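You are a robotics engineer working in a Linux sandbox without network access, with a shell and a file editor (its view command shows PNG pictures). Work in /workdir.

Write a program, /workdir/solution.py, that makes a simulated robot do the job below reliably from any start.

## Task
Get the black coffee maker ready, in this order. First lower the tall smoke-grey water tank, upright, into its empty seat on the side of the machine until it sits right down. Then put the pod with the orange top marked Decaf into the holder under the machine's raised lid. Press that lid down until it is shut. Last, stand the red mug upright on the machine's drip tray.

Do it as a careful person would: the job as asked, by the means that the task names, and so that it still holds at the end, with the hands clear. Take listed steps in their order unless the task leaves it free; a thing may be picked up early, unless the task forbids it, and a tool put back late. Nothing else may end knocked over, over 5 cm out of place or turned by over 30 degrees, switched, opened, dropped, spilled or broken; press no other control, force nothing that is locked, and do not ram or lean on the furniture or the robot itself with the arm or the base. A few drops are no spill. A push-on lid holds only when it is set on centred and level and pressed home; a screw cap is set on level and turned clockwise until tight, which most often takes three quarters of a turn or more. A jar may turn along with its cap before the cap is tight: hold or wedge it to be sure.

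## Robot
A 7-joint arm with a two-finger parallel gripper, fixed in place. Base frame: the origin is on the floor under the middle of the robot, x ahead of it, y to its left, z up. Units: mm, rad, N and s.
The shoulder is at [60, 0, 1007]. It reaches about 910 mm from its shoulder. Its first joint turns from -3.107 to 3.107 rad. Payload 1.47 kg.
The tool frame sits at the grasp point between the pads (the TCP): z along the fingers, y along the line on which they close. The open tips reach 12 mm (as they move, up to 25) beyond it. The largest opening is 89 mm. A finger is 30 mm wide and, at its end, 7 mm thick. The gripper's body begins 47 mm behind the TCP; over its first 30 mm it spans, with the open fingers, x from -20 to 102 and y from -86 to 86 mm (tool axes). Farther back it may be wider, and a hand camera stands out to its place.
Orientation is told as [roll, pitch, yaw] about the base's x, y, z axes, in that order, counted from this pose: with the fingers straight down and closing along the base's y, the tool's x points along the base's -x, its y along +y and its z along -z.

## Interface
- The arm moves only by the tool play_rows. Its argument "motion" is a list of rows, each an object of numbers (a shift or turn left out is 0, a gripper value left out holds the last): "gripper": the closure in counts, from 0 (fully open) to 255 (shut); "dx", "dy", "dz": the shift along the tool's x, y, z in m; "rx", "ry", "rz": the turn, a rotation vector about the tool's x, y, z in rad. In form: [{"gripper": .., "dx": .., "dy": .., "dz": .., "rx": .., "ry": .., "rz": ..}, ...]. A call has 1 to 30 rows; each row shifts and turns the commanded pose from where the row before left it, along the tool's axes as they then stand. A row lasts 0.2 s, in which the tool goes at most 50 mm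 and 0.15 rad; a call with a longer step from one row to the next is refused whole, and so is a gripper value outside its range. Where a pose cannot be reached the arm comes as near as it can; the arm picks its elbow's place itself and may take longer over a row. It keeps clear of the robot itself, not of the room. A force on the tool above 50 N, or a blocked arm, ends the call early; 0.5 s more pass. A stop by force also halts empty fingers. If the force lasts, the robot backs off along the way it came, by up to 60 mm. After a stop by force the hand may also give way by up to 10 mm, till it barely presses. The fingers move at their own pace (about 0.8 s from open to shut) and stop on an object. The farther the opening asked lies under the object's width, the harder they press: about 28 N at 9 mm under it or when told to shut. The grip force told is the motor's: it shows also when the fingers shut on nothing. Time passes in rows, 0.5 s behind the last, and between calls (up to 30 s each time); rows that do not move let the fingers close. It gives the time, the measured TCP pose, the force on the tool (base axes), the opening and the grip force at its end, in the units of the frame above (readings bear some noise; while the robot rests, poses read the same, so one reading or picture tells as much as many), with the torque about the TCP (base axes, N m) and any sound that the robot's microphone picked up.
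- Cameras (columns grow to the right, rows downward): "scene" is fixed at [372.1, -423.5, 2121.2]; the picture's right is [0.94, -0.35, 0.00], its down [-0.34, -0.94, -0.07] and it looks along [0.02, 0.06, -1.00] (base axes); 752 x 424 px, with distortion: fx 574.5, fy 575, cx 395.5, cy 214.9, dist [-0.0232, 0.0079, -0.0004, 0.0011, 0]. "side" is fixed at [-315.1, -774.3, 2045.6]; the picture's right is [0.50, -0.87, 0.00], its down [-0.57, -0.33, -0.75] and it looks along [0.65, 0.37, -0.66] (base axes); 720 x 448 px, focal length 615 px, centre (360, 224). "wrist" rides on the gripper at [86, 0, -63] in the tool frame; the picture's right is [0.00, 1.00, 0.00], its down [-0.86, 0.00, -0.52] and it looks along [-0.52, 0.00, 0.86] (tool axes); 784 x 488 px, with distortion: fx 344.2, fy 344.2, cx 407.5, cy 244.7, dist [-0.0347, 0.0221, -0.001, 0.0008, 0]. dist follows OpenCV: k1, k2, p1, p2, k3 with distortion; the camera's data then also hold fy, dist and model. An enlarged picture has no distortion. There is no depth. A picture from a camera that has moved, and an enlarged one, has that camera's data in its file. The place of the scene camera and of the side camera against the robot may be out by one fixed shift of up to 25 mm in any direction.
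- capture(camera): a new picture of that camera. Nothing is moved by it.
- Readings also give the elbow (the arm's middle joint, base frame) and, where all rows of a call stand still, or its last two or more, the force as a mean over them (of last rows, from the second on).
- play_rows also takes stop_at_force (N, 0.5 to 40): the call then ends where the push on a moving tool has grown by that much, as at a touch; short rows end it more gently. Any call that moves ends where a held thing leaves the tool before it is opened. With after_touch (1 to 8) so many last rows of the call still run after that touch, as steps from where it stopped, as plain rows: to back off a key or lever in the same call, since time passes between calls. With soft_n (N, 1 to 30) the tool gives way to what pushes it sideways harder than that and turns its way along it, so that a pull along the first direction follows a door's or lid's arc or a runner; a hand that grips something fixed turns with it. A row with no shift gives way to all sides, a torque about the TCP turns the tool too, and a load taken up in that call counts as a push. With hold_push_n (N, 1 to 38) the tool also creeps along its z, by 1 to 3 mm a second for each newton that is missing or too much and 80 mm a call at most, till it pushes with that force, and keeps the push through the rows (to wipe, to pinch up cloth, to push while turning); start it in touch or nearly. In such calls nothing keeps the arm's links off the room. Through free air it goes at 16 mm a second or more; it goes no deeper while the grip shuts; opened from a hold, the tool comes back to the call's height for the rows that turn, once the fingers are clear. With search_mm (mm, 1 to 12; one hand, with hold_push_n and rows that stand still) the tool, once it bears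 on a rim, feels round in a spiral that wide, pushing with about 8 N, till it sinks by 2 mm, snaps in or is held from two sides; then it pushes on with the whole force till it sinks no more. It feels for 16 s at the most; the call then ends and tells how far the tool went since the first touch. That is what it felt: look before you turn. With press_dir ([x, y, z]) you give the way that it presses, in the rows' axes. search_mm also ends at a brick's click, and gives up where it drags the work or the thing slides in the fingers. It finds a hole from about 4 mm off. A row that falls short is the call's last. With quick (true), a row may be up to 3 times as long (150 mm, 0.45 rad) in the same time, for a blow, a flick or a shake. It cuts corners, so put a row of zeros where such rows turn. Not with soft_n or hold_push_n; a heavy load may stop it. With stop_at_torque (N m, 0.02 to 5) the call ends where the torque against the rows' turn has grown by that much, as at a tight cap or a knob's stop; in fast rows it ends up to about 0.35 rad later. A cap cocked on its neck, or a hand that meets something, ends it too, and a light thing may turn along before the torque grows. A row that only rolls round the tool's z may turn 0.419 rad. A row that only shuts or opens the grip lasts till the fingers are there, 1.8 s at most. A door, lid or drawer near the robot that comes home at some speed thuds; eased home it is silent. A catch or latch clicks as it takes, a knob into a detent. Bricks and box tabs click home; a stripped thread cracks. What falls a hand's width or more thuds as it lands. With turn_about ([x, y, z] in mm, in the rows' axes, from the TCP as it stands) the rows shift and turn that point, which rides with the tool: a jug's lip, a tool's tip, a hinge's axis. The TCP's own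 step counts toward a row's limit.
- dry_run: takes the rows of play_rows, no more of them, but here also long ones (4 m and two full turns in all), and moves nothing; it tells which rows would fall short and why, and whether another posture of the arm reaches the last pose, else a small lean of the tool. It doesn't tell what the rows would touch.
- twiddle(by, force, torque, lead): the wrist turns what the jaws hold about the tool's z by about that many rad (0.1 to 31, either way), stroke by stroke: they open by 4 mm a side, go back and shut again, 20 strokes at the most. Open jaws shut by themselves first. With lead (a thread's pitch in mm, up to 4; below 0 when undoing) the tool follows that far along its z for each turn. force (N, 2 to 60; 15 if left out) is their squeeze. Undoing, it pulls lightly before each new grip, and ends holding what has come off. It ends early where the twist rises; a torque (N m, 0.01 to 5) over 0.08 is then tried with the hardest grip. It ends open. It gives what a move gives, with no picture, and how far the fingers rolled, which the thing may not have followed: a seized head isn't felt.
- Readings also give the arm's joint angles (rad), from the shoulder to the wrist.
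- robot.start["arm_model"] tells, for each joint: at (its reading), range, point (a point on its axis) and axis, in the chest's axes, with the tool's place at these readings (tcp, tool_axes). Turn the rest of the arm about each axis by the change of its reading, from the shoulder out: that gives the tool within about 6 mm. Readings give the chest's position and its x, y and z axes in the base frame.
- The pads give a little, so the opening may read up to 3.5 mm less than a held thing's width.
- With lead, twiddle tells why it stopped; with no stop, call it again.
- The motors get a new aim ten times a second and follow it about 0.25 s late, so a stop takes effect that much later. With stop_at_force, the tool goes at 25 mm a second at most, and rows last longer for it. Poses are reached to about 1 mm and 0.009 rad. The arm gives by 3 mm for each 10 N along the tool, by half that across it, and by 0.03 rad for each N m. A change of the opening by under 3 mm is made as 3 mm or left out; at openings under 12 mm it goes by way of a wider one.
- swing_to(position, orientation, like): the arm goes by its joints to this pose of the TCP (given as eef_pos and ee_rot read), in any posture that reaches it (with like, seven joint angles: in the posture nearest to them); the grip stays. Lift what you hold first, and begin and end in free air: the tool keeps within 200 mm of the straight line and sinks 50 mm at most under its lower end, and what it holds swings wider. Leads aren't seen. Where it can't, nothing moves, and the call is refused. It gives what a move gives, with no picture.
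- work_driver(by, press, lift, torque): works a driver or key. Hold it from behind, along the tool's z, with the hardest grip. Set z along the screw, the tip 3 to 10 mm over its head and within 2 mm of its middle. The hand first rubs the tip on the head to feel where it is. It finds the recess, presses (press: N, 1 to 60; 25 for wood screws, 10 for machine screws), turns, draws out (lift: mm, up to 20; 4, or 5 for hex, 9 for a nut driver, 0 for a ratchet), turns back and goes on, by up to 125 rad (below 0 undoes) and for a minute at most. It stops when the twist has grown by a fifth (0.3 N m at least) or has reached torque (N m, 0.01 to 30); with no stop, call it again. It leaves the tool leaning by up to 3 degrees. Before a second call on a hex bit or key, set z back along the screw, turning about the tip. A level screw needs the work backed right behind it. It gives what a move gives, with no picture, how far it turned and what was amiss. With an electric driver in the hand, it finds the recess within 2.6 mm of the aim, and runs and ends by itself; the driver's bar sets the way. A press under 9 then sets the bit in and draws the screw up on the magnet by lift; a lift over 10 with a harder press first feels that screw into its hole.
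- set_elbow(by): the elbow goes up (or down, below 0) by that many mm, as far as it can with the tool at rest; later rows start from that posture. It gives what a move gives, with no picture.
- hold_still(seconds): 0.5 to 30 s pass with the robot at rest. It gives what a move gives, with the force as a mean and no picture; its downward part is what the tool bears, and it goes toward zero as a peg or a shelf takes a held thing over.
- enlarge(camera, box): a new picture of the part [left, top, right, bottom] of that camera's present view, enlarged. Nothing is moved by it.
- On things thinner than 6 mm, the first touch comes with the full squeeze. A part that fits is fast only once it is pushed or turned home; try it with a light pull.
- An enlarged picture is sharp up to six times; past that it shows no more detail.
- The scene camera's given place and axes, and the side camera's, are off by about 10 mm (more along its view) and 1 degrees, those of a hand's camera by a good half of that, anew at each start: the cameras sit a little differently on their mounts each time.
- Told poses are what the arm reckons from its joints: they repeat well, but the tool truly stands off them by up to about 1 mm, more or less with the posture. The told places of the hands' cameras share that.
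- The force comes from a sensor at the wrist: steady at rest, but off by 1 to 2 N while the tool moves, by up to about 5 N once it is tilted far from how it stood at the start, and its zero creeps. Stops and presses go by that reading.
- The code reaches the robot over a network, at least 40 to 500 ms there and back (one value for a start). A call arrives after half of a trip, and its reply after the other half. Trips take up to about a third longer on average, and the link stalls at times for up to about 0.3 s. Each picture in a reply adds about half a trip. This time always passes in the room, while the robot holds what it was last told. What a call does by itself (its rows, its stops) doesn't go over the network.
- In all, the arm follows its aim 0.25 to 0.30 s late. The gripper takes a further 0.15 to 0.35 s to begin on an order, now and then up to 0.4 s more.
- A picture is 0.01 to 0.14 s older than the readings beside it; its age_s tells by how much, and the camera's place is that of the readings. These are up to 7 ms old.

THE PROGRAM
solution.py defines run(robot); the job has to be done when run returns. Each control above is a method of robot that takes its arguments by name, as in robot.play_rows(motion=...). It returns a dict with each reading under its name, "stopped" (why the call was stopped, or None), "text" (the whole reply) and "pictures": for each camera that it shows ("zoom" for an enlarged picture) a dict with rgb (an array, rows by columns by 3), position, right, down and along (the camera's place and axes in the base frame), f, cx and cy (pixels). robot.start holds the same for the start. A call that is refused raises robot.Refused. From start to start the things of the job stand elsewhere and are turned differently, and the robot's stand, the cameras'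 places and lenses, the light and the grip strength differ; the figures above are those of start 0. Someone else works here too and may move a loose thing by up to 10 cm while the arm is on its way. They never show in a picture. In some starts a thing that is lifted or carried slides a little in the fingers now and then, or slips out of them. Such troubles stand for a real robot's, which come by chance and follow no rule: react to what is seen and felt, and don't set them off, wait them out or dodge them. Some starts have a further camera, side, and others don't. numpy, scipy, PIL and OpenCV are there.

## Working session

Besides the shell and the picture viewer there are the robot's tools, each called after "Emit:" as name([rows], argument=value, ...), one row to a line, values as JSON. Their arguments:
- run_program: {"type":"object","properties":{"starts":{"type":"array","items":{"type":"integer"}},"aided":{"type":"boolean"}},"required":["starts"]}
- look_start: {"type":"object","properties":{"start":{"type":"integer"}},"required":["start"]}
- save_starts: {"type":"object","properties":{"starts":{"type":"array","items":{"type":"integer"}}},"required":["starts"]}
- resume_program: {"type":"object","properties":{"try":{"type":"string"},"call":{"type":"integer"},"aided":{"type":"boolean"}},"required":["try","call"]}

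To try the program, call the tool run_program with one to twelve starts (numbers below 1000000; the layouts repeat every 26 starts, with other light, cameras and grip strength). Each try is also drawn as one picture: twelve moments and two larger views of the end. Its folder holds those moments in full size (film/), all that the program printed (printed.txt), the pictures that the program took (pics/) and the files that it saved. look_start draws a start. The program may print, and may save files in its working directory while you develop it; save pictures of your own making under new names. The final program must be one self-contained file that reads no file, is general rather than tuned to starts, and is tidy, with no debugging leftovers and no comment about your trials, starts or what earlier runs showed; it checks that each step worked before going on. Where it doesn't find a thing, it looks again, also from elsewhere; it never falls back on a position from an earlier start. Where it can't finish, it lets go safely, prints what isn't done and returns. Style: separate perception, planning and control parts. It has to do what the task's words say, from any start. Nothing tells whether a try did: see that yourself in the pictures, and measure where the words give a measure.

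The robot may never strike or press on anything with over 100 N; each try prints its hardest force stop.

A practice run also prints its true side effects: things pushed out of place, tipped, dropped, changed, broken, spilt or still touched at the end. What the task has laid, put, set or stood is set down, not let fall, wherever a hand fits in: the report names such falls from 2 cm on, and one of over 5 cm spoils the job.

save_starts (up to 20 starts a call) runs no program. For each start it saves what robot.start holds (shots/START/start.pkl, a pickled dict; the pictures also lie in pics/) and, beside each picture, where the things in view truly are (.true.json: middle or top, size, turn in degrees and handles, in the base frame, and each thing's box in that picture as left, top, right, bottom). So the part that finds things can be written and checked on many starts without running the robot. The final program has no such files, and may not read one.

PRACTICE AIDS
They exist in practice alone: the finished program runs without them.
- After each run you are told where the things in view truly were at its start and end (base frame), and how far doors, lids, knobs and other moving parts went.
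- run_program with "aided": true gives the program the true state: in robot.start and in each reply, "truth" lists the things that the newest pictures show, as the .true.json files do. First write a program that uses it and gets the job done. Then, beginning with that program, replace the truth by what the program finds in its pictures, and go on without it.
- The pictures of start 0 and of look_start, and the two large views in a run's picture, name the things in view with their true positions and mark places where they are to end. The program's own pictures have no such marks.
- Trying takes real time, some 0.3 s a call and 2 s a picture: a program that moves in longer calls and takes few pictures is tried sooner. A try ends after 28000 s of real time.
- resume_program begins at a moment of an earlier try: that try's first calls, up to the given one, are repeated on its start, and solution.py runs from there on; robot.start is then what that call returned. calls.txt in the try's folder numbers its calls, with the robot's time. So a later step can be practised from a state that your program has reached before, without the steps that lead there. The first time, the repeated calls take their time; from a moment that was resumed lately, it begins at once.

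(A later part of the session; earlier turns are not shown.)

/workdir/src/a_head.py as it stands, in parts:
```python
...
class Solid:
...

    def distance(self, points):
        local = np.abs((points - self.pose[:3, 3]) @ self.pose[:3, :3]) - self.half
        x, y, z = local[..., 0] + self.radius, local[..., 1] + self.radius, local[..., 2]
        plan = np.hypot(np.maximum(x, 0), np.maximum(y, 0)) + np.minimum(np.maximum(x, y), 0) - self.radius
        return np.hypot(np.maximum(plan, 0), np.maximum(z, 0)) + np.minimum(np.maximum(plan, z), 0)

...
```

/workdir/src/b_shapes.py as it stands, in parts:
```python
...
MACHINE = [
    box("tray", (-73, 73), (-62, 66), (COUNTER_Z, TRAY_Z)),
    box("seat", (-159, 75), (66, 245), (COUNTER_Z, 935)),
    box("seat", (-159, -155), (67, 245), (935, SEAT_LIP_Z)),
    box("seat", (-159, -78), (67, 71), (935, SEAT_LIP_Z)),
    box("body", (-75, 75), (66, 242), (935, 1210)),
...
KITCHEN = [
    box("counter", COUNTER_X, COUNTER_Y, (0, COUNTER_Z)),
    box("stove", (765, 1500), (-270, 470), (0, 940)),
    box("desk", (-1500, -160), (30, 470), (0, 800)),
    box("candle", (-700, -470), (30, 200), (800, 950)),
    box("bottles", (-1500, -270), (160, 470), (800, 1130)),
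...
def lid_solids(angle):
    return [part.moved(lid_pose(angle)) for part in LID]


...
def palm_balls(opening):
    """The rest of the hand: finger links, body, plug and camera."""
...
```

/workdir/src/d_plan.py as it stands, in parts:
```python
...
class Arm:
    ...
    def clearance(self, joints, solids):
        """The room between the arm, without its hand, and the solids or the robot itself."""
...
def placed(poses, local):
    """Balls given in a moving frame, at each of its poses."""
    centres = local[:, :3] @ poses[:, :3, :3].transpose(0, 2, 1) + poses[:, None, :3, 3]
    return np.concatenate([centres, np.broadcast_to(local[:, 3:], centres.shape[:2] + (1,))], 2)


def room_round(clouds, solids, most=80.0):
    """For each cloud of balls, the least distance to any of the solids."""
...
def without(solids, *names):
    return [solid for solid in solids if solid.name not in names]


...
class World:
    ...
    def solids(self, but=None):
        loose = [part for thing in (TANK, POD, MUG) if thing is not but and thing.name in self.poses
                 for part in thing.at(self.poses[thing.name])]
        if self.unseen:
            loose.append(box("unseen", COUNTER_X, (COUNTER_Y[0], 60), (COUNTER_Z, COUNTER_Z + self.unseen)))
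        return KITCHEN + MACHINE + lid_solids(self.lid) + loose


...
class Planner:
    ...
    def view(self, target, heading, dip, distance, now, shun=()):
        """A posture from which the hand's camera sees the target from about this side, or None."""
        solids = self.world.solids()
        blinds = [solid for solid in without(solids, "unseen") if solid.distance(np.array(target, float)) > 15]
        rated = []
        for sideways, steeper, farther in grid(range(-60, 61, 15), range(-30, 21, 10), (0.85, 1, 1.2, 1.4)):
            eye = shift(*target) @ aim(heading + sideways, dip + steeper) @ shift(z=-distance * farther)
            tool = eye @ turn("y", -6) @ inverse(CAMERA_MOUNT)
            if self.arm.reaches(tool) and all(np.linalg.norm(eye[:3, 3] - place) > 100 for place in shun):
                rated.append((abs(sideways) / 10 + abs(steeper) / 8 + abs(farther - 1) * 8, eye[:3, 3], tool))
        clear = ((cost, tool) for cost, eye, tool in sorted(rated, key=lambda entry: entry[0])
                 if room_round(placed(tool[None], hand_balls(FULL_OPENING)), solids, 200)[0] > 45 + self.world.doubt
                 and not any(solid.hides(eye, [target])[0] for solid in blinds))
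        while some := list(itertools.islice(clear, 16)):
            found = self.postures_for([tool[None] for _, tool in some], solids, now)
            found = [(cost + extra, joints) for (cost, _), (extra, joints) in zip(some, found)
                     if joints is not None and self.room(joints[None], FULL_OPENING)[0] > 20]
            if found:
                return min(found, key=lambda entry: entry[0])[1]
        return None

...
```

```bash
cd /workdir && sed -n 292,358p src/d_plan.py
```

```text
    def postures_for(self, paths, solids, now):
        """For each path the cost of following it and the best posture to begin it in, or None."""
        longest = max(len(path) for path in paths)
        padded = np.array([np.r_[path, np.repeat(path[-1:], longest - len(path), 0)] for path in paths])
        owner = np.repeat(np.arange(len(paths)), self.SEEDS)
        seeds = np.concatenate([np.r_[[now], self.arm.seeds(path[0], self.SEEDS - 1, self.rng)] for path in paths])
        begin, reached = self.arm.solve(seeds, padded[owner, 0])
        reached[reached] = self.arm.clearance(begin[reached], solids) > 8
        best = [(np.inf, None)] * len(paths)
        if reached.any():
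            owner = owner[reached]
            postures, kept = self.arm.follow(begin[reached], padded[owner])
            for index, joints in zip(owner[kept], postures[kept]):
                cost = self.posture_cost(joints[:len(paths[index])], solids, now)
                if cost < best[index][0]:
                    best[index] = (cost, joints[0])
        return best

    def posture_cost(self, joints, solids, now):
        room = self.arm.clearance(joints, solids).min()
        if room < 8:
            return np.inf
        steps = np.abs(np.diff(joints, axis=0, prepend=joints[:1]))
        return (shortfall(room, 45) + 0.3 * shortfall(self.arm.slack(joints).min(), 0.35) + 6 * steps.max()
                + 0.1 * steps.sum() + 0.3 * np.linalg.norm(joints[0] - now) + 1.5 * (not self.arm.sure(joints[:1])[0]))

    def leads_to(self, now, goal, opening):
        """Tells whether a straight move of the empty hand is clear and ends in about this posture."""
        postures, kept = self.arm.follow(now[None], interpolate(list(self.arm.tool([now, goal])))[None])
        if not kept[0] or np.abs(postures[0, -1] - goal).max() > 0.25:
            return False
        rooms = self.room(postures[0], opening)
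        return rooms.min() > min(30, rooms[0] - 3, rooms[-1] - 3)

    def room(self, joints, opening):
        """The room for the arm and the empty hand in each posture."""
        solids = self.world.solids()
        hand = room_round(placed(self.arm.tool(joints), hand_balls(opening)), solids)
        return np.minimum(hand, self.arm.clearance(joints, solids)) - self.world.doubt

    def way(self, now, goal, opening):
        """Postures through which the empty arm can swing in straight lines, or None."""
        ends = np.array([now, goal])
        at_ends = self.room(ends, opening)

        def clear(a, b):
            joints = np.linspace(a, b, int(np.abs(b - a).max() / 0.04) + 2)
            from_ends = np.abs(joints[:, None] - ends).max(2)
            wanted = np.minimum(35, (np.minimum(at_ends - 2, 10) + 100 * from_ends).min(1))
            return (self.room(joints, opening) > wanted).all()

        def shortened(postures):
            if len(postures) == 1:
                return []
            farthest = next(i for i in range(len(postures) - 1, 0, -1) if i == 1 or clear(postures[0], postures[i]))
            return [postures[farthest]] + shortened(postures[farthest:])

        if clear(now, goal):
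            return [goal]
        ahead, behind = [[now]], [[goal]]
        for spread in (0.05, 0.15, 0.3, 0.3, 0.5, 0.5, 0.7, 0.7, 0.9, 0.9, 1.2, 1.2):
            for via in self.vias(now, goal, spread, opening):
                joined = []
                for tree in (ahead, behind):
                    nearest = min(tree, key=lambda branch: np.linalg.norm(branch[-1] - via))
                    for branch in [tree[0]] + [nearest] * (nearest is not tree[0]):
```

```bash
cd /workdir && cat build.py stub.py dbg.py fake.py t4.py t6.py tr.py cam.py mont.py
```

```text
import sys
parts=['a_head','b_shapes','c_percept','d_plan','e_control','f_job']
import os
def build(extra=(),skip=(),out='solution.py'):
    s=''.join(open(f'/workdir/src/{p}.py').read() for p in parts if p not in skip and os.path.exists(f'/workdir/src/{p}.py'))
    for e in extra: s+='\n\n'+open(e).read()
    if out: open('/workdir/'+out,'w').write(s)
    return s
if __name__=='__main__': build(sys.argv[1:])
class _V:
    def __init__(s,eye): s.eye=eye
META=[]
class Sight:
    def __init__(s,robot,hand,world): s.robot,s.hand,s.world=robot,hand,world;s.true=true_base(robot);s.last={};s.T={};s.see(robot.start)
    def see(s,r):
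        for t in r['truth']:
            n={'water tank':'tank','coffee pod':'pod','mug':'mug'}.get(t['name'])
            if n:
                P=s.true@stand(*t['centre'],t['yaw'])@shift(-18*(n=='mug'),0,-dict(tank=125,pod=21.5,mug=48)[n])
                if n=='pod' and P[1,3]>100 and P[0,3]>150: continue
                s.T[n]=P;s.T[n+'_tilt']=t['tilt']
            if t['name']=='pod lid': s.T['lid']=t['now']
    def shot(s,cam,tag):
        r=s.robot.capture(camera=cam);s.see(r);p=dict(r['pictures'][cam]);p.pop('rgb')
        META.append(dict(p,cam=cam,tag=tag,tool=inverse(s.hand.base)@s.hand.tool,true=s.true,w=s.hand.width,T=dict(s.T),t=r['t'],q=s.hand.joints));_pk.dump(META,open('meta.pkl','wb'))
    def note(s,a,b): print(a,b)
    def wrist(s): s.shot('wrist',_sys._getframe(1).f_code.co_name);return _V((s.hand.tool@CAMERA_MOUNT)[:3,3])
    def machine_roughly(s): s.world.lid=62.;return shift(15,-20,0)@s.true
    def machine_closely(s,v): return s.true
    def update_from_above(s,things):
        s.shot('scene','above')
        for t in things:
            if t.name in s.T: s.world.poses[t.name]=s.alike(t,s.world.poses.get(t.name,s.T[t.name]))
    def alike(s,thing,guess):
        P=s.T[thing.name];d=yaw_of(guess)-yaw_of(P)
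        if s.T[thing.name+'_tilt']>2: print('  tilt',thing.name,s.T[thing.name+'_tilt'])
        return P@turn('z',d if thing is POD else 180*(abs(wrap(d))>90) if thing is TANK else 0)
    def find(s,thing,v): return s.T[thing.name]
    def measure(s,thing,guess,v,anywhere=False):
        P=s.alike(thing,guess)
        if sum(gap(P,guess))>4: print(f"  t{s.hand.reading['t']} {thing.name} off by",P[:3,3]-guess[:3,3],round(gap(P,guess)[1]),'tool',s.hand.tool[:3,3])
        return P
    def in_hand(s,thing,guess):
        s.shot('wrist','in_hand');P=s.alike(thing,guess)
        if sum(gap(P,guess))>3.5: print(f"  t{s.hand.reading['t']} in hand {thing.name} off by",P[:3,3]-guess[:3,3],round(gap(P,guess)[1]),'w',s.hand.width,'at',P[:3,3])
        return shift(*(P-guess)[:3,3])@guess
    def lid_angle(s,v): return s.T['lid']
import sys as _sys
_tr=Planner.transfer
def _transfer(s,thing,now):
    b=_tr(s,thing,now)
    if b: g=b.route[0]@b.grasp.tool;print(f'{thing.name}:{"" if b.final else "*"}{b.grasp.kind} c{b.cost:.0f} h{heading_of(g[:,2]):.0f} d{dip_of(g[:,2]):.0f}',b.route[0][:3,3])
    return b
Planner.transfer=_transfer
_sw=Control.swing
def _swing(s,j,t):
    ok=_sw(s,j,t)
    if not ok: print('  swing off',j.round(2).tolist(),s.joints.round(2).tolist(),s.stopped)
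    return ok
Control.swing=_swing
_pl=Control.play
def _play(s,poses,**o):
    ok=_pl(s,poses,**o)
    if (not ok and 'as much as was asked' not in s.stopped) or s.reading.get('heard','click')!='click': print('  t',s.reading['t'],'STOP',s.stopped,s.reading.get('heard'),s.tool[:3,3],s.width,s.force)
    return ok
Control.play=_play
import pickle as _pk
np.set_printoptions(precision=1,suppress=True,linewidth=200)
def info(c,tag=''):
    r=c.reading;T=c.tool
    print(f"{tag} t{r['t']} p{T[:3,3]} h{heading_of(T[:,2]):.1f} d{-np.degrees(np.arcsin(T[2,2])):.1f} f{c.force} tq{(c.base[:3,:3]@r['wrist_torque']*1000).round()} w{c.width} g{r['grasp_force']}",(c.stopped or '')[:70],{k:v for k,v in r.items() if k not in KNOWN and not k.startswith('stopped')} or '')
KNOWN={"joints allow a turn about the tool's z of",'mean force','stopped','text','t','eef_pos','ee_rot','force','wrist_torque','gripper_width','grasp_force','joint angles','elbow','chest position','chest axes','truth','pictures','arm_model'}
SNAPS=[]
def snap(c,cam='wrist',tag='',box=None):
    r=c.robot.capture(camera=cam) if box is None else c.robot.enlarge(camera=cam,box=box)
    p=list(r['pictures'].values())[0];m=inverse(c.base)
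    SNAPS.append(dict(p,cam=cam,tag=tag,tp=c.tool[:3,3],tR=c.tool[:3,:3],o=m[:3,3],a=np.radians(yaw_of(m)),w=c.width,truth=r.get('truth')));_pk.dump(SNAPS,open('pics.pkl','wb'))
    return r
def true_poses(c,r=None):
    out={}
    for r in [r or c.robot.capture(camera='scene')]:
        for t in r['truth']:
            n={'water tank':'tank','coffee pod':'pod','mug':'mug'}.get(t['name'])
            if n and (n!='pod' or abs(t['centre'][2]-940)>1 or True) and n not in out:
                P=c.base@stand(*t['centre'],t['yaw'])@shift(-18*(n=='mug'),0,-dict(tank=125,pod=21.5,mug=48)[n]);out[n]=P;out[n+'_tilt']=t['tilt']
            if t['name']=='pod lid': out['lid']=t['now']
    return out
def show(c,n):
    T=true_poses(c)
    if n=='lid': print('   true lid',T.get('lid'))
    elif n in T: print('   true',n,T[n][:3,3],round(yaw_of(T[n]),1),'tilt',T[n+'_tilt'])
def true_base(robot):
    t=[t for t in robot.start['truth'] if t['name'] in('drip tray','pod holder')][0]
    return inverse(stand(*t['top'][:2],0,t['yaw']))
"""kinematic stand-in for the robot (no pictures)"""
import numpy as np,pickle,copy
from scipy.spatial.transform import Rotation
import tr
class Fake:
    class Refused(Exception): pass
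    def __init__(s,S,n,layout=None):
        s.S=S;st=tr.start(n);s.arm=S.Arm(st,np.eye(4));s.q=np.array(st['joint angles']);s.T=s.arm.tool(s.q)[0];s.t=0;s.w=89.;s.calls=0
        T=tr.truth(n);o,a=tr.mframe(n);s.M=S.stand(*o,0,np.degrees(a));P=lambda k:S.stand(*T[k]['centre'][:2],915,T[k]['yaw'])
        s.P=dict(tank=P('water tank'),pod=P('coffee pod'),mug=P('mug')@S.shift(-18))
        for k,v in (layout or {}).items(): s.P[k]=s.M@v
        s.lid=61.9;s.held=None;s.f=np.zeros(3);s.heard=None;s.press=0;s.worst=(99,'');s.marm=S.Arm(st,S.inverse(s.M));s.hook=None
        s.start=dict(st,**s.reply())
    def truth(s):
        S=s.S;out=[dict(name='drip tray',top=s.M[:3,3].tolist(),yaw=S.yaw_of(s.M)),dict(name='pod lid',now=s.lid)]
        for k,n,h in(('tank','water tank',125),('pod','coffee pod',21.5),('mug','mug',48)):
            P=s.P[k];out.append(dict(name=n,centre=S.apply(P,(18*(k=='mug'),0,h)).tolist(),yaw=S.yaw_of(P),tilt=round(S.tilt_of(P))))
        return out
    def reply(s,stopped=None):
        s.calls+=1;T=s.arm.tool(s.q)[0];s.t+=.7
        r={'t':round(s.t,1),'eef_pos':T[:3,3].tolist(),'ee_rot':Rotation.from_matrix(T[:3,:3]@s.S.FINGERS_DOWN).as_euler('xyz').tolist(),'force':(s.f+(0,0,-dict(tank=8.6,pod=.2,mug=3.2)[s.held[0]] if s.held else 0)).tolist(),'wrist_torque':[0,0,0],'gripper_width':s.w,'grasp_force':0,'joint angles':s.q.tolist(),'stopped':stopped,'text':'','truth':s.truth()}
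        if s.heard: r['heard']=s.heard;s.heard=None
        return r
    def check(s,q):
        S=s.S;m=S.inverse(s.M);w=S.World({k:m@v for k,v in s.P.items() if not(s.held and s.held[0]==k)},s.lid);sol=w.solids()
        T=s.marm.tool(q);a=s.marm.clearance(q,sol).min();h=S.room_round(S.placed(T,S.palm_balls(s.w)),sol).min()
        s.worst=min(s.worst,(round(float(a),1),f'arm t{s.t:.0f}'),(round(float(h),1),f'palm t{s.t:.0f}'))
    def play_rows(s,motion,stop_at_force=None,**kw):
        S=s.S;assert 1<=len(motion)<=30;Q=[];stopped=None
        for r in motion:
            v=np.array([r.get(k,0) for k in('rx','ry','rz','dx','dy','dz')]);assert np.linalg.norm(v[3:])<=.0501 and np.linalg.norm(v[:3])<=.1501,v
            v[3:]*=1000;T=s.T@S.twist(v);s.t+=.2
            if s.held:
                P=T@s.held[1];p=(S.inverse(s.M)@P)[:3,3]
                floor=1130 if max(abs(p[0]),abs(p[1]))<12 and p[2]>1100 else 935 if (abs(p[0])<73 and abs(p[1])<62) or (p[0]<-80 and p[1]>70) else 915
                if p[2]<floor-.01 and stop_at_force: T=S.shift(z=floor-p[2])@T;stopped='stopped in row 1: the force on the tool changed by as much as was asked'
                s.P[s.held[0]]=T@s.held[1]
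            elif s.w<2:
                m=S.inverse(s.M);pts=S.placed((m@T)[None],S.finger_balls(0))
                while s.lid>2.5 and S.room_round(pts,S.lid_solids(s.lid))[0]<0: s.lid=max(2.5,s.lid-1)
                d=S.room_round(pts,S.lid_solids(s.lid))[0];s.f=np.array([0,0,max(0,-d)*6])
                if d<-4 and s.lid>0: s.lid=0;s.heard='click'
            s.T=T
            for i in range(4): c,e=s.arm.step(s.q[None],T[None]);s.q=np.clip(s.q+c[0],s.arm.limits[:,0]-.12,s.arm.limits[:,1]+.12)
            Q.append(s.q)
            if e[0]>3: stopped='a row fell short';s.T=s.arm.tool(s.q)[0];print('FAKE short',e)
            if 'gripper' in r:
                w=89*(1-r['gripper']/255)
                if s.held and w>s.w: s.held=None
                if s.held is None:
                    if w<s.w:
                        for k,th in(('tank',S.TANK),('pod',S.POD),('mug',S.MUG)):
                            if S.room_round(S.placed(T[None],np.array([[0,0,10.,0]])),th.at(s.P[k]))[0]<6:
                                ww=3 if k=='tank' else 46 if k=='pod' else 82 if s.w>80 else 11 if s.w>40 else 4
                                if w<ww: w=ww;s.held=(k,S.inverse(T)@s.P[k])
                    s.w=w
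            if stopped: break
        s.check(np.array(Q))
        if s.hook: s.hook(s)
        return s.reply(stopped)
    def swing_to(s,position,orientation,like):
        s.check(np.linspace(s.q,like,20));s.q=np.array(like);s.T=s.arm.tool(s.q)[0];s.t+=1.5
        if s.hook: s.hook(s)
        return s.reply()
    def hold_still(s,seconds): return s.reply()
    def capture(s,camera): return dict(s.reply(),pictures={camera:dict(rgb=0)})
    def enlarge(s,camera,box): return dict(s.reply(),pictures={'zoom':dict(rgb=0)})
if __name__=='__main__':
    import sys,os,importlib;S=importlib.import_module('solution');os.makedirs('/tmp/f',exist_ok=True);os.chdir('/tmp/f')
    for n in eval(sys.argv[1]): f=Fake(S,n);S.run(f);print(n,f.worst,f.calls)
import build,time,sys
build.build(out='sol_dev.py')
from sol_dev import *
from tr import *
np.set_printoptions(precision=2,suppress=True,linewidth=200)
def setup(s):
    st=start(s);T=truth(s);o,a=mframe(s);base=inverse(stand(*o,0,np.degrees(a)))
    w=World(lid=62.)
    P=lambda n:base@stand(*T[n]['centre'][:2],915,T[n]['yaw'])
    w.poses=dict(tank=P('water tank'),pod=P('coffee pod'),mug=P('mug')@shift(-18))
    return st,Planner(Arm(st,base),w)
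def whole(pl,q):
    out=[];ok=True
    for th in (TANK,POD,MUG):
      for k in range(3):
        t=time.time();b=pl.transfer(th,q)
        if b is None: out.append(f'{th.name} NONE');ok=False;break
        li=pl.open_space(b.joints,b.grasp.opening,True);w=pl.way(pl.open_space(q,b.grasp.opening,False),li,b.grasp.opening);g=b.route[0]@b.grasp.tool
        out.append(f'{"" if b.final else "*"}{b.grasp.kind} c{b.cost:.0f} h{heading_of(g[:,2]):.0f} d{dip_of(g[:,2]):.0f} w{w and len(w)}{"" if pl.arm.sure(li[None])[0] else "?"} {time.time()-t:.0f}s')
        q=pl.arm.follow(b.joints[None],b.path()[None])[0][0,-1];pl.world.poses[th.name]=b.route[-1]
        if b.final: break
      else: ok=False
      if th is TANK: pl.world.poses['tank']=SEAT
      if th is POD:
        del pl.world.poses['pod'];j,down,o=pl.lid_stroke(98,q)
        if j is None: out.append('lid NONE');ok=False
        else:
            j0=pl.open_space(j,0,True);w=pl.way(pl.open_space(q,0,False),j0,0);out.append(f'lid h{heading_of(down[0][:,2]):.0f} d{dip_of(down[0][:,2]):.0f} w{w and len(w)}{"" if pl.arm.sure(j0[None])[0] else "?"}');q=pl.arm.follow(j[None],interpolate(down+o)[None])[0][0,-1]
        pl.world.lid=0
    return ok,' | '.join(out)
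if __name__=='__main__':
  for s in eval(sys.argv[1]):
    st,pl=setup(s);print(s,whole(pl,np.array(st['joint angles']))[1],flush=True)
from t4 import *
def random_layout(pl,rng,big=100):
    w=pl.world
    for th in (TANK,POD,MUG):
        if rng.random()<.4: continue
        for k in range(200):
            a=rng.uniform(0,6.28);r=rng.uniform(30,big);P=shift(r*np.cos(a),r*np.sin(a))@w.poses[th.name]@turn('z',rng.normal(0,20 if th is not TANK else 8))
            pts=apply(P,th.skin);foot=pts[pts[:,2]<916]
            if foot[:,0].min()>-158 and foot[:,1].min()>-190 and room_round(placed(P[None],balls(th.skin,0)),without(w.solids(th),'counter'))[0]>(3 if th is TANK else 15) and np.linalg.norm(P[:3,3]-pl.arm.shoulder)<890: w.poses[th.name]=P;break
if __name__=='__main__':
  for s in eval(sys.argv[1]):
    st,pl=setup(s%26);random_layout(pl,np.random.default_rng(s));L={k:(*v[:2,3].round().tolist(),round(yaw_of(v))) for k,v in pl.world.poses.items()}
    ok,o=whole(pl,np.array(st['joint angles']))
    if not ok or 'None' in o or o.count('*')>1: print(s,pl.arm.shoulder[:2].round(),L,o,flush=True)
import json,glob,pickle,os,sys
import numpy as np
def truth(s):
    T={}
    for f in glob.glob(f'/workdir/shots/{s}/pics/*.true.json'):
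        for t in json.load(open(f))['things']: T[t['name']]=t
    return T
def mframe(s):
    T=truth(s)
    t=T.get('drip tray') or T.get('pod holder')
    return np.array(t['top'][:2]),np.radians(t['yaw'])
def start(s): return pickle.load(open(f'/workdir/shots/{s}/start.pkl','rb'))
if __name__=='__main__':
  for s in range(26):
    T=truth(s); o,a=mframe(s); R=np.array([[np.cos(a),np.sin(a)],[-np.sin(a),np.cos(a)]])
    f=lambda p:np.round(R@(np.array(p[:2])-o)).astype(int).tolist()
    st=start(s); w=lambda d:int((d-np.degrees(a)+180)%360-180)
    print(s,'shoulder',f([60,0]),'robot yaw',w(0),'tank',f(T['water tank']['centre']),w(T['water tank']['yaw']),'pod',f(T['coffee pod']['centre']),'mug',f(T['mug']['centre']),w(T['mug']['yaw']),T['mug']['size'],'tcp',f(st['eef_pos']),'cam',f(st['pictures']['scene']['position']),int(st['pictures']['scene']['position'][2]))
import numpy as np, cv2
from scipy.spatial.transform import Rotation as Rot
class Cam:
    """picture in the machine frame"""
    def __init__(s,p,o=(0,0),a=0.):
        Rm=Rot.from_euler('z',-a).as_matrix()
        R=np.array([p['right'],p['down'],p['along']],float); U,_,V=np.linalg.svd(R); R=U@V
        s.R=R@Rm.T; s.c=Rm@(np.array(p['position'],float)-[o[0],o[1],0])
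        s.K=np.array([[p['f'],0,p['cx']-.5],[0,p.get('fy',p['f']),p['cy']-.5],[0,0,1]])
        s.d=np.array(p.get('dist',[0]*5),float); s.rgb=p['rgb']
    def proj(s,X):
        Y=(np.atleast_2d(np.array(X,float))-s.c)@s.R.T; z=Y[:,2]; x=Y[:,0]/z;y=Y[:,1]/z
        r2=np.minimum(x*x+y*y,3);k1,k2,p1,p2,k3=s.d;g=1+k1*r2+k2*r2*r2
        xd=x*g+2*p1*x*y+p2*(r2+2*x*x);yd=y*g+p1*(r2+2*y*y)+2*p2*x*y
        return np.c_[s.K[0,0]*xd+s.K[0,2],s.K[1,1]*yd+s.K[1,2]],z
    def norm(s,uv): return cv2.undistortPoints(np.array(uv,float).reshape(-1,1,2),s.K,s.d).reshape(-1,2)
    def rays(s,uv):
        n=s.norm(uv); d=np.c_[n,np.ones(len(n))]@s.R; return d/np.linalg.norm(d,axis=1)[:,None]
    def hit(s,uv,axis,val):
        d=s.rays(uv); return s.c+d*((val-s.c[axis])/d[:,axis])[:,None]
def tri(obs):
    A=np.zeros((3,3));b=np.zeros(3)
    for c,uv in obs:
        d=c.rays([uv])[0];M=np.eye(3)-np.outer(d,d);A+=M;b+=M@c.c
    return np.linalg.solve(A,b)
import pickle,sys,cv2,numpy as np
def mont(ims,cols,w,out,labels=None):
    t=[]
    for i,im in enumerate(ims):
        h=int(im.shape[0]*w/im.shape[1]); x=cv2.resize(im,(w,h),interpolation=cv2.INTER_AREA if w<im.shape[1] else cv2.INTER_CUBIC)
        if labels: cv2.putText(x,str(labels[i]),(3,16),0,0.55,(255,255,0),2)
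        t.append(x)
    H=max(x.shape[0] for x in t); rows=(len(t)+cols-1)//cols
    M=np.zeros((rows*H,cols*w,3),np.uint8)
    for i,x in enumerate(t): M[(i//cols)*H:(i//cols)*H+x.shape[0],(i%cols)*w:(i%cols+1)*w]=x
    cv2.imwrite(out,M[:,:,::-1])
if __name__=='__main__':
    cam=sys.argv[1]; ss=eval(sys.argv[2]); 
    mont([pickle.load(open(f'shots/{s}/start.pkl','rb'))['pictures'][cam]['rgb'] for s in ss],int(sys.argv[3]),int(sys.argv[4]),'v/m.png',list(ss))
```

```bash
cd /workdir && python3 - <<'E'
import re
def sub(f,a,b,n=1):
    s=open(f).read(); assert s.count(a)>=1,(f,a); open(f,'w').write(s.replace(a,b) if n==0 else s.replace(a,b,n))
sub('src/a_head.py','''    def distance(self, points):''','''    def grown(self, margin):
        return replace(self, half=self.half + margin, radius=self.radius + margin)

    def distance(self, points):''')
sub('src/d_plan.py','''        return KITCHEN + MACHINE + lid_solids(self.lid) + loose''','''        solids = KITCHEN + MACHINE + lid_solids(self.lid) + loose
        return [solid.grown(self.doubt) for solid in solids] if self.doubt else solids''')
sub('src/d_plan.py','''self.arm.clearance(joints, solids)) - self.world.doubt''','''self.arm.clearance(joints, solids))''')
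sub('src/d_plan.py','''solids, 200)[0] > 45 + self.world.doubt''','''solids)[0] > 40''')
sub('src/d_plan.py','''blinds = [solid for solid in without(solids, "unseen") if solid.distance(np.array(target, float)) > 15]''','''blinds = [solid.grown(-self.world.doubt) for solid in without(solids, "unseen")]
        blinds = [solid for solid in blinds if solid.distance(np.array(target, float)) > 15]''')
E
cat > ed.py <<'E'
def sub(f,a,b,n=1):
    f=f if '/' in f or f.endswith('.py') else f'src/{f}.py'
    s=open(f).read(); assert s.count(a)>=1,(f,a); assert n==0 or s.count(a)==1,('many',f,a); open(f,'w').write(s.replace(a,b))
E
python3 build.py dbg.py stub.py; time python3 fake.py "[0,4,17]"
```

```text
tank:wall c7 h90 d40 [-110.  -75.  915.]
pod:top c11 h81 d18 [ 327. -105.  915.]
press 28.3 True -6.0
mug:handle c5 h45 d20 [ 210.7 -104.3  915. ]
The coffee maker is ready.
0 (-5.1, 'palm t46') 119
tank:wall c7 h90 d40 [-110.  -75.  915.]
pod:top c8 h94 d18 [  20. -161.  915.]
press 28.3 True -6.0
mug:*bar c14 h3 d25 [ 418.6 -141.7  915. ]
mug:handle c4 h45 d30 [ 170. -135.  915.]
The coffee maker is ready.
4 (-5.1, 'palm t38') 141
tank:wall c14 h-8 d40 [ -36.8 -135.8  915. ]
pod:*top c4 h41 d65 [292.7  -2.8 915. ]
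pod:top c9 h75 d18 [  90. -140.  915.]
press 28.3 True -6.0
mug:*brim c5 h29 d45 [ 322.1 -147.1  915. ]
mug:handle c5 h45 d10 [ 240. -135.  915.]
The coffee maker is ready.
17 (-5.1, 'palm t44') 165
real	0m34.064s
user	0m33.454s
sys	0m0.191s
```

```bash
cd /workdir && python3 - <<'E'
from ed import sub
sub('fake.py',"""        s.worst=min(s.worst,(round(float(a),1),f'arm t{s.t:.0f}'),(round(float(h),1),f'palm t{s.t:.0f}'))""","""        if min(a,h)<s.worst[0]:
            who=min(sol,key=lambda x:min(S.room_round(S.placed(T,S.palm_balls(s.w)),[x]).min(),s.marm.clearance(q,[x]).min())).name
            s.worst=(round(float(min(a,h)),1),f'{"arm" if a<h else "palm"} t{s.t:.0f} {who} lid{s.lid:.0f} w{s.w:.0f} {T[-1,:3,3].round()}')""")
E
python3 fake.py "[0]"
```

```text
tank:wall c7 h90 d40 [-110.  -75.  915.]
pod:top c11 h81 d18 [ 327. -105.  915.]
press 28.3 True -6.0
mug:handle c5 h45 d20 [ 210.7 -104.3  915. ]
The coffee maker is ready.
0 (-5.1, 'palm t64 tank lid62 w36 [-151.  147. 1181.]') 119
```

```bash
cd /workdir && python3 - <<'E'
from ed import sub
sub('fake.py',"sol=w.solids()","sol=w.solids();sol=S.without(sol,'tank') if 30<s.w<40 or s.w<4 else sol")
E
export OMP_NUM_THREADS=1 OPENBLAS_NUM_THREADS=1; (python3 fake.py "range(0,13)" > /tmp/fa.txt 2>&1 &); time python3 fake.py "range(13,26)" > /tmp/fb.txt 2>&1; sleep 15; cat /tmp/fa.txt /tmp/fb.txt | grep -v "^press\|is ready" | tr '\n' '|' | sed 's/\(|[0-9]* ([^)]*) [0-9]*\)|/\1\n/g' | sed 's/\[[^]]*915\. *\]//g'
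```

```text
tank:wall c7 h90 d40 |pod:top c11 h81 d18 |mug:handle c5 h45 d20 |0 (5.9, 'palm t64 body lid62 w36 [-151.  147. 1181.]') 119
tank:wall c7 h90 d40 |pod:top c9 h104 d18 |mug:body c6 h75 d8 |1 (5.9, 'palm t60 body lid62 w36 [-150.  147. 1181.]') 118
tank:wall c9 h90 d40 |pod:top c8 h82 d18 |mug:*brim c8 h60 d12 |mug:handle c4 h45 d30 |2 (5.9, 'palm t52 body lid62 w36 [-150.  147. 1181.]') 136
tank:wall c9 h90 d40 |pod:top c8 h66 d18 |mug:body c6 h79 d8 |3 (5.9, 'palm t52 body lid62 w36 [-150.  147. 1181.]') 111
tank:wall c7 h90 d40 |pod:top c8 h94 d18 |mug:*bar c14 h3 d25 |mug:handle c4 h45 d30 |4 (5.9, 'palm t56 body lid62 w36 [-151.  147. 1181.]') 141
tank:wall c7 h90 d40 |pod:top c8 h79 d18 |mug:*body c4 h44 d14 |mug:body c5 h75 d8 |5 (5.9, 'palm t56 body lid62 w36 [-151.  147. 1181.]') 139
tank:*wall c8 h1 d55 |tank:wall c7 h90 d40 |pod:top c9 h48 d18 |mug:body c5 h67 d8 |6 (5.9, 'palm t95 body lid62 w36 [-150.  147. 1181.]') 143
tank:wall c7 h90 d40 |pod:top c8 h88 d18 |mug:body c5 h79 d8 |7 (5.9, 'palm t57 body lid62 w36 [-150.  147. 1181.]') 115
tank:wall c7 h90 d40 |pod:top c8 h87 d18 |mug:handle c4 h62 d30 |8 (5.9, 'palm t55 body lid62 w36 [-151.  147. 1181.]') 113
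tank:wall c14 h90 d40 |pod:top c10 h109 d18 |mug:handle c5 h80 d30 |9 (5.9, 'palm t55 body lid62 w36 [-150.  147. 1181.]') 118
tank:wall c7 h90 d40 |pod:top c8 h83 d18 |mug:body c6 h46 d8 |10 (5.9, 'palm t53 body lid62 w36 [-150.  147. 1181.]') 109
tank:wall c7 h90 d40 |pod:top c8 h90 d18 |mug:*brim c6 h78 d45 |mug:handle c4 h60 d10 |11 (5.9, 'palm t57 body lid62 w36 [-150.  147. 1181.]') 139
tank:wall c8 h90 d40 |pod:top c8 h80 d18 |mug:body c8 h80 d8 |12 (5.9, 'palm t55 body lid62 w36 [-150.  147. 1181.]') 112
tank:wall c7 h90 d40 |pod:top c9 h82 d18 |mug:body c6 h67 d8 |13 (5.9, 'palm t52 body lid62 w36 [-150.  147. 1181.]') 112
tank:wall c7 h90 d40 |pod:top c9 h95 d18 |mug:body c6 h105 d8 |14 (5.9, 'palm t60 body lid62 w36 [-150.  147. 1181.]') 117
tank:wall c7 h90 d40 |pod:top c9 h64 d18 |mug:*brim c8 h70 d25 |mug:handle c6 h45 d30 |15 (5.9, 'palm t56 body lid62 w36 [-151.  147. 1181.]') 146
tank:wall c7 h90 d40 |pod:top c8 h88 d18 |mug:handle c4 h85 d30 |16 (5.9, 'palm t57 body lid62 w36 [-150.  147. 1181.]') 114
tank:wall c14 h-8 d40 |pod:*top c4 h41 d65 |pod:top c9 h75 d18 |mug:*brim c5 h29 d45 |mug:handle c5 h45 d10 |17 (5.8, 'palm t42 lid lid62 w36 [ -42. -102. 1201.]') 165
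tank:wall c17 h-6 d40 |pod:top c9 h76 d18 |mug:body c6 h82 d8 |18 (5.9, 'palm t69 body lid62 w36 [-151.  147. 1181.]') 118
tank:wall c7 h90 d40 |pod:top c8 h70 d18 |mug:*brim c10 h29 d12 |mug:handle c5 h45 d20 |19 (5.9, 'palm t56 body lid62 w36 [-151.  147. 1181.]') 140
tank:wall c8 h90 d40 |pod:top c8 h89 d18 |mug:handle c5 h58 d30 |20 (5.9, 'palm t54 body lid62 w36 [-151.  147. 1181.]') 114
tank:wall c8 h90 d40 |pod:top c9 h83 d18 |mug:body c7 h100 d8 |21 (5.9, 'palm t54 body lid62 w36 [-151.  147. 1181.]') 114
tank:wall c7 h90 d40 |pod:top c8 h77 d18 |mug:body c5 h69 d8 |22 (5.9, 'palm t53 body lid62 w36 [-150.  147. 1181.]') 111
tank:wall c9 h90 d40 |pod:top c13 h39 d12 |mug:*brim c11 h43 d12 |mug:*brim c6 h90 d45 |mug:handle c4 h60 d30 |23 (5.9, 'palm t52 body lid62 w36 [-150.  147. 1181.]') 159
tank:wall c7 h90 d40 |pod:top c8 h83 d18 |mug:body c6 h60 d8 |24 (5.9, 'palm t59 body lid62 w36 [-151.  147. 1181.]') 115
tank:wall c8 h90 d40 |pod:top c8 h91 d18 |mug:*brim c5 h81 d45 |mug:handle c4 h75 d30 |25 (5.9, 'palm t58 body lid62 w36 [-151.  147. 1181.]') 138
real	2m14.181s
user	2m12.589s
sys	0m0.412s
```

Emit:
run_program(starts=[26,28,30,32,43,49], aided=true)

```text
start 26: the program crashed; ended at 1 s after 1 calls; force stops 0; side effects: none; picture: runs/016_start26/film.png
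truly, at the start (base frame, mm): water tank middle [490.0, -220.0, 1040.0], turned -90.0 degrees; water tank seat top [722.0, -212.0, 935.0], turned -90.0 degrees; coffee pod middle [460.0, -657.0, 936.0], turned 126.0 degrees; pod holder top [565.0, -330.0, 1130.0], turned -90.0 degrees; pod lid middle [587.0, -330.0, 1240.0], turned to 61.9 degrees (shut 0.0, open 75.0); mug middle [448.0, -528.0, 963.0], turned 135.0 degrees; drip tray top [565.0, -330.0, 935.0], turned -90.0 degrees
truly, at the end (base frame, mm): water tank middle [490.0, -220.0, 1040.0], turned -90.0 degrees; water tank seat top [722.0, -212.0, 935.0], turned -90.0 degrees; coffee pod middle [460.0, -657.0, 936.0], turned 126.0 degrees; pod holder top [565.0, -330.0, 1130.0], turned -90.0 degrees; pod lid middle [587.0, -330.0, 1240.0], turned to 61.9 degrees (shut 0.0, open 75.0); mug middle [448.0, -528.0, 963.0], turned 135.0 degrees; drip tray top [565.0, -330.0, 935.0], turned -90.0 degrees
truly, parts that move: pod lid turns from 0 (shut) to 75 (open) degrees: 61.9 at the start, 61.9 to 61.9 on the way, 61.9 at the end
Traceback (most recent call last):
  File "solution.py", line 1283, in run
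    Job(robot).run()
    ~~~~~~~~~~~~~~^^
  File "solution.py", line 1043, in run
    self.survey()
    ~~~~~~~~~~~^^
  File "solution.py", line 1095, in survey
    self.sight.update_from_above((TANK, POD, MUG))
    ~~~~~~~~~~~~~~~~~~~~~~~~~~~~^^^^^^^^^^^^^^^^^^
  File "solution.py", line 1337, in update_from_above
    s.shot('scene','above')
    ~~~~~~^^^^^^^^^^^^^^^^^
  File "solution.py", line 1331, in shot
    META.append(dict(p,cam=cam,tag=tag,tool=inverse(s.hand.base)@s.hand.tool,true=s.true,w=s.hand.width,T=dict(s.T),t=r['t'],q=s.hand.joints));_pk.dump(META,open('meta.pkl','wb'))
                                                                                                                      ~^^^^^
KeyError: 't'

start 28: the program crashed; ended at 0 s after 1 calls; force stops 0; side effects: none; picture: runs/016_start28/film.png
truly, at the start (base frame, mm): water tank middle [163.0, 502.0, 1040.0], turned 45.0 degrees; water tank seat top [-7.0, 660.0, 935.0], turned 45.0 degrees; coffee pod middle [293.0, 505.0, 936.0], turned -173.0 degrees; pod holder top [187.0, 633.0, 1130.0], turned 45.0 degrees; pod lid middle [172.0, 648.0, 1240.0], turned to 61.9 degrees (shut 0.0, open 75.0); mug middle [338.0, 797.0, 963.0], turned -120.0 degrees; drip tray top [187.0, 633.0, 935.0], turned 45.0 degrees
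truly, at the end (base frame, mm): water tank middle [163.0, 502.0, 1040.0], turned 45.0 degrees; water tank seat top [-7.0, 660.0, 935.0], turned 45.0 degrees; coffee pod middle [293.0, 505.0, 936.0], turned -173.0 degrees; pod holder top [187.0, 633.0, 1130.0], turned 45.0 degrees; pod lid middle [172.0, 648.0, 1240.0], turned to 61.9 degrees (shut 0.0, open 75.0); mug middle [338.0, 797.0, 963.0], turned -120.0 degrees; drip tray top [187.0, 633.0, 935.0], turned 45.0 degrees
truly, parts that move: pod lid turns from 0 (shut) to 75 (open) degrees: 61.9 at the start, 61.9 to 61.9 on the way, 61.9 at the end
Traceback (most recent call last):
  File "solution.py", line 1283, in run
    Job(robot).run()
    ~~~~~~~~~~~~~~^^
  File "solution.py", line 1043, in run
    self.survey()
    ~~~~~~~~~~~^^
  File "solution.py", line 1095, in survey
    self.sight.update_from_above((TANK, POD, MUG))
    ~~~~~~~~~~~~~~~~~~~~~~~~~~~~^^^^^^^^^^^^^^^^^^
  File "solution.py", line 1337, in update_from_above
    s.shot('scene','above')
    ~~~~~~^^^^^^^^^^^^^^^^^
  File "solution.py", line 1331, in shot
    META.append(dict(p,cam=cam,tag=tag,tool=inverse(s.hand.base)@s.hand.tool,true=s.true,w=s.hand.width,T=dict(s.T),t=r['t'],q=s.hand.joints));_pk.dump(META,open('meta.pkl','wb'))
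                                                                                                                      ~^^^^^
KeyError: 't'

start 30: the program crashed; ended at 1 s after 1 calls; force stops 0; side effects: none; picture: runs/016_start30/film.png
truly, at the start (base frame, mm): water tank middle [420.0, 290.0, 1040.0], turned 0.0 degrees; water tank seat top [412.0, 522.0, 935.0], turned 0.0 degrees; coffee pod middle [550.0, 204.0, 936.0], turned -71.0 degrees; pod holder top [530.0, 365.0, 1130.0], turned 0.0 degrees; pod lid middle [530.0, 387.0, 1240.0], turned to 61.9 degrees (shut 0.0, open 75.0); mug middle [931.0, 227.0, 963.0], turned 168.0 degrees; drip tray top [530.0, 365.0, 935.0], turned 0.0 degrees
truly, at the end (base frame, mm): water tank middle [420.0, 290.0, 1040.0], turned 0.0 degrees; water tank seat top [412.0, 522.0, 935.0], turned 0.0 degrees; coffee pod middle [550.0, 204.0, 936.0], turned -71.0 degrees; pod holder top [530.0, 365.0, 1130.0], turned 0.0 degrees; pod lid middle [530.0, 387.0, 1240.0], turned to 61.9 degrees (shut 0.0, open 75.0); mug middle [931.0, 227.0, 963.0], turned 168.0 degrees; drip tray top [530.0, 365.0, 935.0], turned 0.0 degrees
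truly, parts that move: pod lid turns from 0 (shut) to 75 (open) degrees: 61.9 at the start, 61.9 to 61.9 on the way, 61.9 at the end
Traceback (most recent call last):
  File "solution.py", line 1283, in run
    Job(robot).run()
    ~~~~~~~~~~~~~~^^
  File "solution.py", line 1043, in run
    self.survey()
    ~~~~~~~~~~~^^
  File "solution.py", line 1095, in survey
    self.sight.update_from_above((TANK, POD, MUG))
    ~~~~~~~~~~~~~~~~~~~~~~~~~~~~^^^^^^^^^^^^^^^^^^
  File "solution.py", line 1337, in update_from_above
    s.shot('scene','above')
    ~~~~~~^^^^^^^^^^^^^^^^^
  File "solution.py", line 1331, in shot
    META.append(dict(p,cam=cam,tag=tag,tool=inverse(s.hand.base)@s.hand.tool,true=s.true,w=s.hand.width,T=dict(s.T),t=r['t'],q=s.hand.joints));_pk.dump(META,open('meta.pkl','wb'))
                                                                                                                      ~^^^^^
KeyError: 't'

start 32: the program crashed; ended at 0 s after 1 calls; force stops 0; side effects: none; picture: runs/016_start32/film.png
truly, at the start (base frame, mm): water tank middle [562.0, -63.0, 1040.0], turned -134.0 degrees; water tank seat top [731.0, 148.0, 935.0], turned -45.0 degrees; coffee pod middle [819.0, -191.0, 936.0], turned -102.0 degrees; pod holder top [704.0, -46.0, 1130.0], turned -45.0 degrees; pod lid middle [719.0, -31.0, 1240.0], turned to 61.9 degrees (shut 0.0, open 75.0); mug middle [775.0, -322.0, 963.0], turned 52.0 degrees; drip tray top [704.0, -46.0, 935.0], turned -45.0 degrees
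truly, at the end (base frame, mm): water tank middle [562.0, -63.0, 1040.0], turned -134.0 degrees; water tank seat top [731.0, 148.0, 935.0], turned -45.0 degrees; coffee pod middle [819.0, -191.0, 936.0], turned -102.0 degrees; pod holder top [704.0, -46.0, 1130.0], turned -45.0 degrees; pod lid middle [719.0, -31.0, 1240.0], turned to 61.9 degrees (shut 0.0, open 75.0); mug middle [775.0, -322.0, 963.0], turned 52.0 degrees; drip tray top [704.0, -46.0, 935.0], turned -45.0 degrees
truly, parts that move: pod lid turns from 0 (shut) to 75 (open) degrees: 61.9 at the start, 61.9 to 61.9 on the way, 61.9 at the end
Traceback (most recent call last):
  File "solution.py", line 1283, in run
    Job(robot).run()
    ~~~~~~~~~~~~~~^^
  File "solution.py", line 1043, in run
    self.survey()
    ~~~~~~~~~~~^^
  File "solution.py", line 1095, in survey
    self.sight.update_from_above((TANK, POD, MUG))
    ~~~~~~~~~~~~~~~~~~~~~~~~~~~~^^^^^^^^^^^^^^^^^^
  File "solution.py", line 1337, in update_from_above
    s.shot('scene','above')
    ~~~~~~^^^^^^^^^^^^^^^^^
  File "solution.py", line 1331, in shot
    META.append(dict(p,cam=cam,tag=tag,tool=inverse(s.hand.base)@s.hand.tool,true=s.true,w=s.hand.width,T=dict(s.T),t=r['t'],q=s.hand.joints));_pk.dump(META,open('meta.pkl','wb'))
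                                                                                                                      ~^^^^^
KeyError: 't'

start 43: the program crashed; ended at 0 s after 1 calls; force stops 0; side effects: none; picture: runs/016_start43/film.png
truly, at the start (base frame, mm): water tank middle [440.0, -116.0, 1040.0], turned -143.0 degrees; water tank seat top [590.0, 148.0, 935.0], turned -45.0 degrees; coffee pod middle [767.0, -255.0, 936.0], turned 146.0 degrees; pod holder top [562.0, -46.0, 1130.0], turned -45.0 degrees; pod lid middle [577.0, -31.0, 1240.0], turned to 61.9 degrees (shut 0.0, open 75.0); mug middle [677.0, -362.0, 963.0], turned 119.0 degrees; drip tray top [562.0, -46.0, 935.0], turned -45.0 degrees; small cup button middle [636.0, 78.0, 1212.0], slid to -0.0 (shut 0.0, open 2.0); large cup button middle [686.0, 28.0, 1212.0], slid to -0.0 (shut 0.0, open 2.0); whiskey glass middle [530.0, 398.0, 1260.0], turned -49.0 degrees; pod coffee maker middle [598.0, 46.0, 1062.0], turned -45.0 degrees; coffee maker power button middle [704.0, 95.0, 1212.0], slid to -0.0 (shut 0.0, open 2.0); whiskey glass middle [459.0, 471.0, 1260.0], turned -33.0 degrees
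truly, at the end (base frame, mm): water tank middle [440.0, -116.0, 1040.0], turned -143.0 degrees; water tank seat top [590.0, 148.0, 935.0], turned -45.0 degrees; coffee pod middle [767.0, -255.0, 936.0], turned 146.0 degrees; pod holder top [562.0, -46.0, 1130.0], turned -45.0 degrees; pod lid middle [577.0, -31.0, 1240.0], turned to 61.9 degrees (shut 0.0, open 75.0); mug middle [677.0, -362.0, 963.0], turned 119.0 degrees; drip tray top [562.0, -46.0, 935.0], turned -45.0 degrees; small cup button middle [636.0, 78.0, 1212.0], slid to -0.0 (shut 0.0, open 2.0); large cup button middle [686.0, 28.0, 1212.0], slid to -0.0 (shut 0.0, open 2.0); whiskey glass middle [530.0, 398.0, 1260.0], turned -49.0 degrees; pod coffee maker middle [598.0, 46.0, 1062.0], turned -45.0 degrees; coffee maker power button middle [704.0, 95.0, 1212.0], slid to -0.0 (shut 0.0, open 2.0); whiskey glass middle [459.0, 471.0, 1260.0], turned -33.0 degrees
truly, parts that move: pod lid turns from 0 (shut) to 75 (open) degrees: 61.9 at the start, 61.9 to 61.9 on the way, 61.9 at the end; small cup button slides from 0 (shut) to 2 (open) mm: -0 at the start, -0 to -0 on the way, -0 at the end; large cup button slides from 0 (shut) to 2 (open) mm: -0 at the start, -0 to -0 on the way, -0 at the end; coffee maker power button slides from 0 (shut) to 2 (open) mm: -0 at the start, -0 to -0 on the way, -0 at the end
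Traceback (most recent call last):
  File "solution.py", line 1283, in run
    Job(robot).run()
    ~~~~~~~~~~~~~~^^
  File "solution.py", line 1043, in run
    self.survey()
    ~~~~~~~~~~~^^
  File "solution.py", line 1095, in survey
    self.sight.update_from_above((TANK, POD, MUG))
    ~~~~~~~~~~~~~~~~~~~~~~~~~~~~^^^^^^^^^^^^^^^^^^
  File "solution.py", line 1337, in update_from_above
    s.shot('scene','above')
    ~~~~~~^^^^^^^^^^^^^^^^^
  File "solution.py", line 1331, in shot
    META.append(dict(p,cam=cam,tag=tag,tool=inverse(s.hand.base)@s.hand.tool,true=s.true,w=s.hand.width,T=dict(s.T),t=r['t'],q=s.hand.joints));_pk.dump(META,open('meta.pkl','wb'))
                                                                                                                      ~^^^^^
KeyError: 't'

start 49: the program crashed; ended at 0 s after 1 calls; force stops 0; side effects: none; picture: runs/016_start49/film.png
truly, at the start (base frame, mm): water tank middle [163.0, 502.0, 1040.0], turned 45.0 degrees; water tank seat top [-7.0, 660.0, 935.0], turned 45.0 degrees; coffee pod middle [364.0, 797.0, 936.0], turned -81.0 degrees; pod holder top [187.0, 633.0, 1130.0], turned 45.0 degrees; pod lid middle [172.0, 648.0, 1240.0], turned to 61.9 degrees (shut 0.0, open 75.0); mug middle [487.0, 762.0, 963.0], turned -32.0 degrees; drip tray top [187.0, 633.0, 935.0], turned 45.0 degrees
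truly, at the end (base frame, mm): water tank middle [163.0, 502.0, 1040.0], turned 45.0 degrees; water tank seat top [-7.0, 660.0, 935.0], turned 45.0 degrees; coffee pod middle [364.0, 797.0, 936.0], turned -81.0 degrees; pod holder top [187.0, 633.0, 1130.0], turned 45.0 degrees; pod lid middle [172.0, 648.0, 1240.0], turned to 61.9 degrees (shut 0.0, open 75.0); mug middle [487.0, 762.0, 963.0], turned -32.0 degrees; drip tray top [187.0, 633.0, 935.0], turned 45.0 degrees
truly, parts that move: pod lid turns from 0 (shut) to 75 (open) degrees: 61.9 at the start, 61.9 to 61.9 on the way, 61.9 at the end
Traceback (most recent call last):
  File "solution.py", line 1283, in run
    Job(robot).run()
    ~~~~~~~~~~~~~~^^
  File "solution.py", line 1043, in run
    self.survey()
    ~~~~~~~~~~~^^
  File "solution.py", line 1095, in survey
    self.sight.update_from_above((TANK, POD, MUG))
    ~~~~~~~~~~~~~~~~~~~~~~~~~~~~^^^^^^^^^^^^^^^^^^
  File "solution.py", line 1337, in update_from_above
    s.shot('scene','above')
    ~~~~~~^^^^^^^^^^^^^^^^^
  File "solution.py", line 1331, in shot
    META.append(dict(p,cam=cam,tag=tag,tool=inverse(s.hand.base)@s.hand.tool,true=s.true,w=s.hand.width,T=dict(s.T),t=r['t'],q=s.hand.joints));_pk.dump(META,open('meta.pkl','wb'))
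                                                                                                                      ~^^^^^
KeyError: 't'
```

```bash
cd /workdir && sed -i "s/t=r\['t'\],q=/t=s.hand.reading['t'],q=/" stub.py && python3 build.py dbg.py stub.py
```

```text
(no output)
```

Emit:
run_program(starts=[30], aided=true)

```text
start 30: the program ran to its end; ended at 10 s after 12 calls; force stops 0; side effects: none; picture: runs/017_start30/film.png
truly, at the start (base frame, mm): water tank middle [420.0, 290.0, 1040.0], turned 0.0 degrees; water tank seat top [412.0, 522.0, 935.0], turned 0.0 degrees; coffee pod middle [550.0, 204.0, 936.0], turned -71.0 degrees; pod holder top [530.0, 365.0, 1130.0], turned 0.0 degrees; pod lid middle [530.0, 387.0, 1240.0], turned to 61.9 degrees (shut 0.0, open 75.0); mug middle [931.0, 227.0, 963.0], turned 168.0 degrees; drip tray top [530.0, 365.0, 935.0], turned 0.0 degrees
truly, at the end (base frame, mm): water tank middle [420.0, 290.0, 1040.0], turned 0.0 degrees; water tank seat top [412.0, 522.0, 935.0], turned 0.0 degrees; coffee pod middle [550.0, 204.0, 936.0], turned -71.0 degrees; pod holder top [530.0, 365.0, 1130.0], turned 0.0 degrees; pod lid middle [530.0, 387.0, 1240.0], turned to 61.9 degrees (shut 0.0, open 75.0); mug middle [931.0, 227.0, 963.0], turned 168.0 degrees; drip tray top [530.0, 365.0, 935.0], turned 0.0 degrees
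truly, parts that move: pod lid turns from 0 (shut) to 75 (open) degrees: 61.9 at the start, 61.9 to 61.9 on the way, 61.9 at the end
  swing off [1.68, -0.52, -1.53, 1.29, 0.7, 1.66, -1.32] [1.06, -0.62, -0.46, 1.64, -0.29, 2.05, -2.6] None
  swing off [1.68, -0.52, -1.53, 1.29, 0.7, 1.66, -1.32] [1.06, -0.62, -0.46, 1.64, -0.29, 2.05, -2.6] None
  swing off [1.68, -0.52, -1.53, 1.29, 0.7, 1.66, -1.32] [1.06, -0.62, -0.46, 1.64, -0.29, 2.05, -2.6] None
  swing off [1.68, -0.52, -1.53, 1.29, 0.7, 1.66, -1.32] [1.06, -0.62, -0.46, 1.64, -0.29, 2.05, -2.6] None
  swing off [1.68, -0.52, -1.53, 1.29, 0.7, 1.66, -1.32] [1.06, -0.62, -0.46, 1.64, -0.29, 2.05, -2.6] None
Stopped: the arm found no way to where it was to go. Not done: the tank is not in its seat; the pod is not in the holder; the lid is not shut; the mug is not on the drip tray.
```

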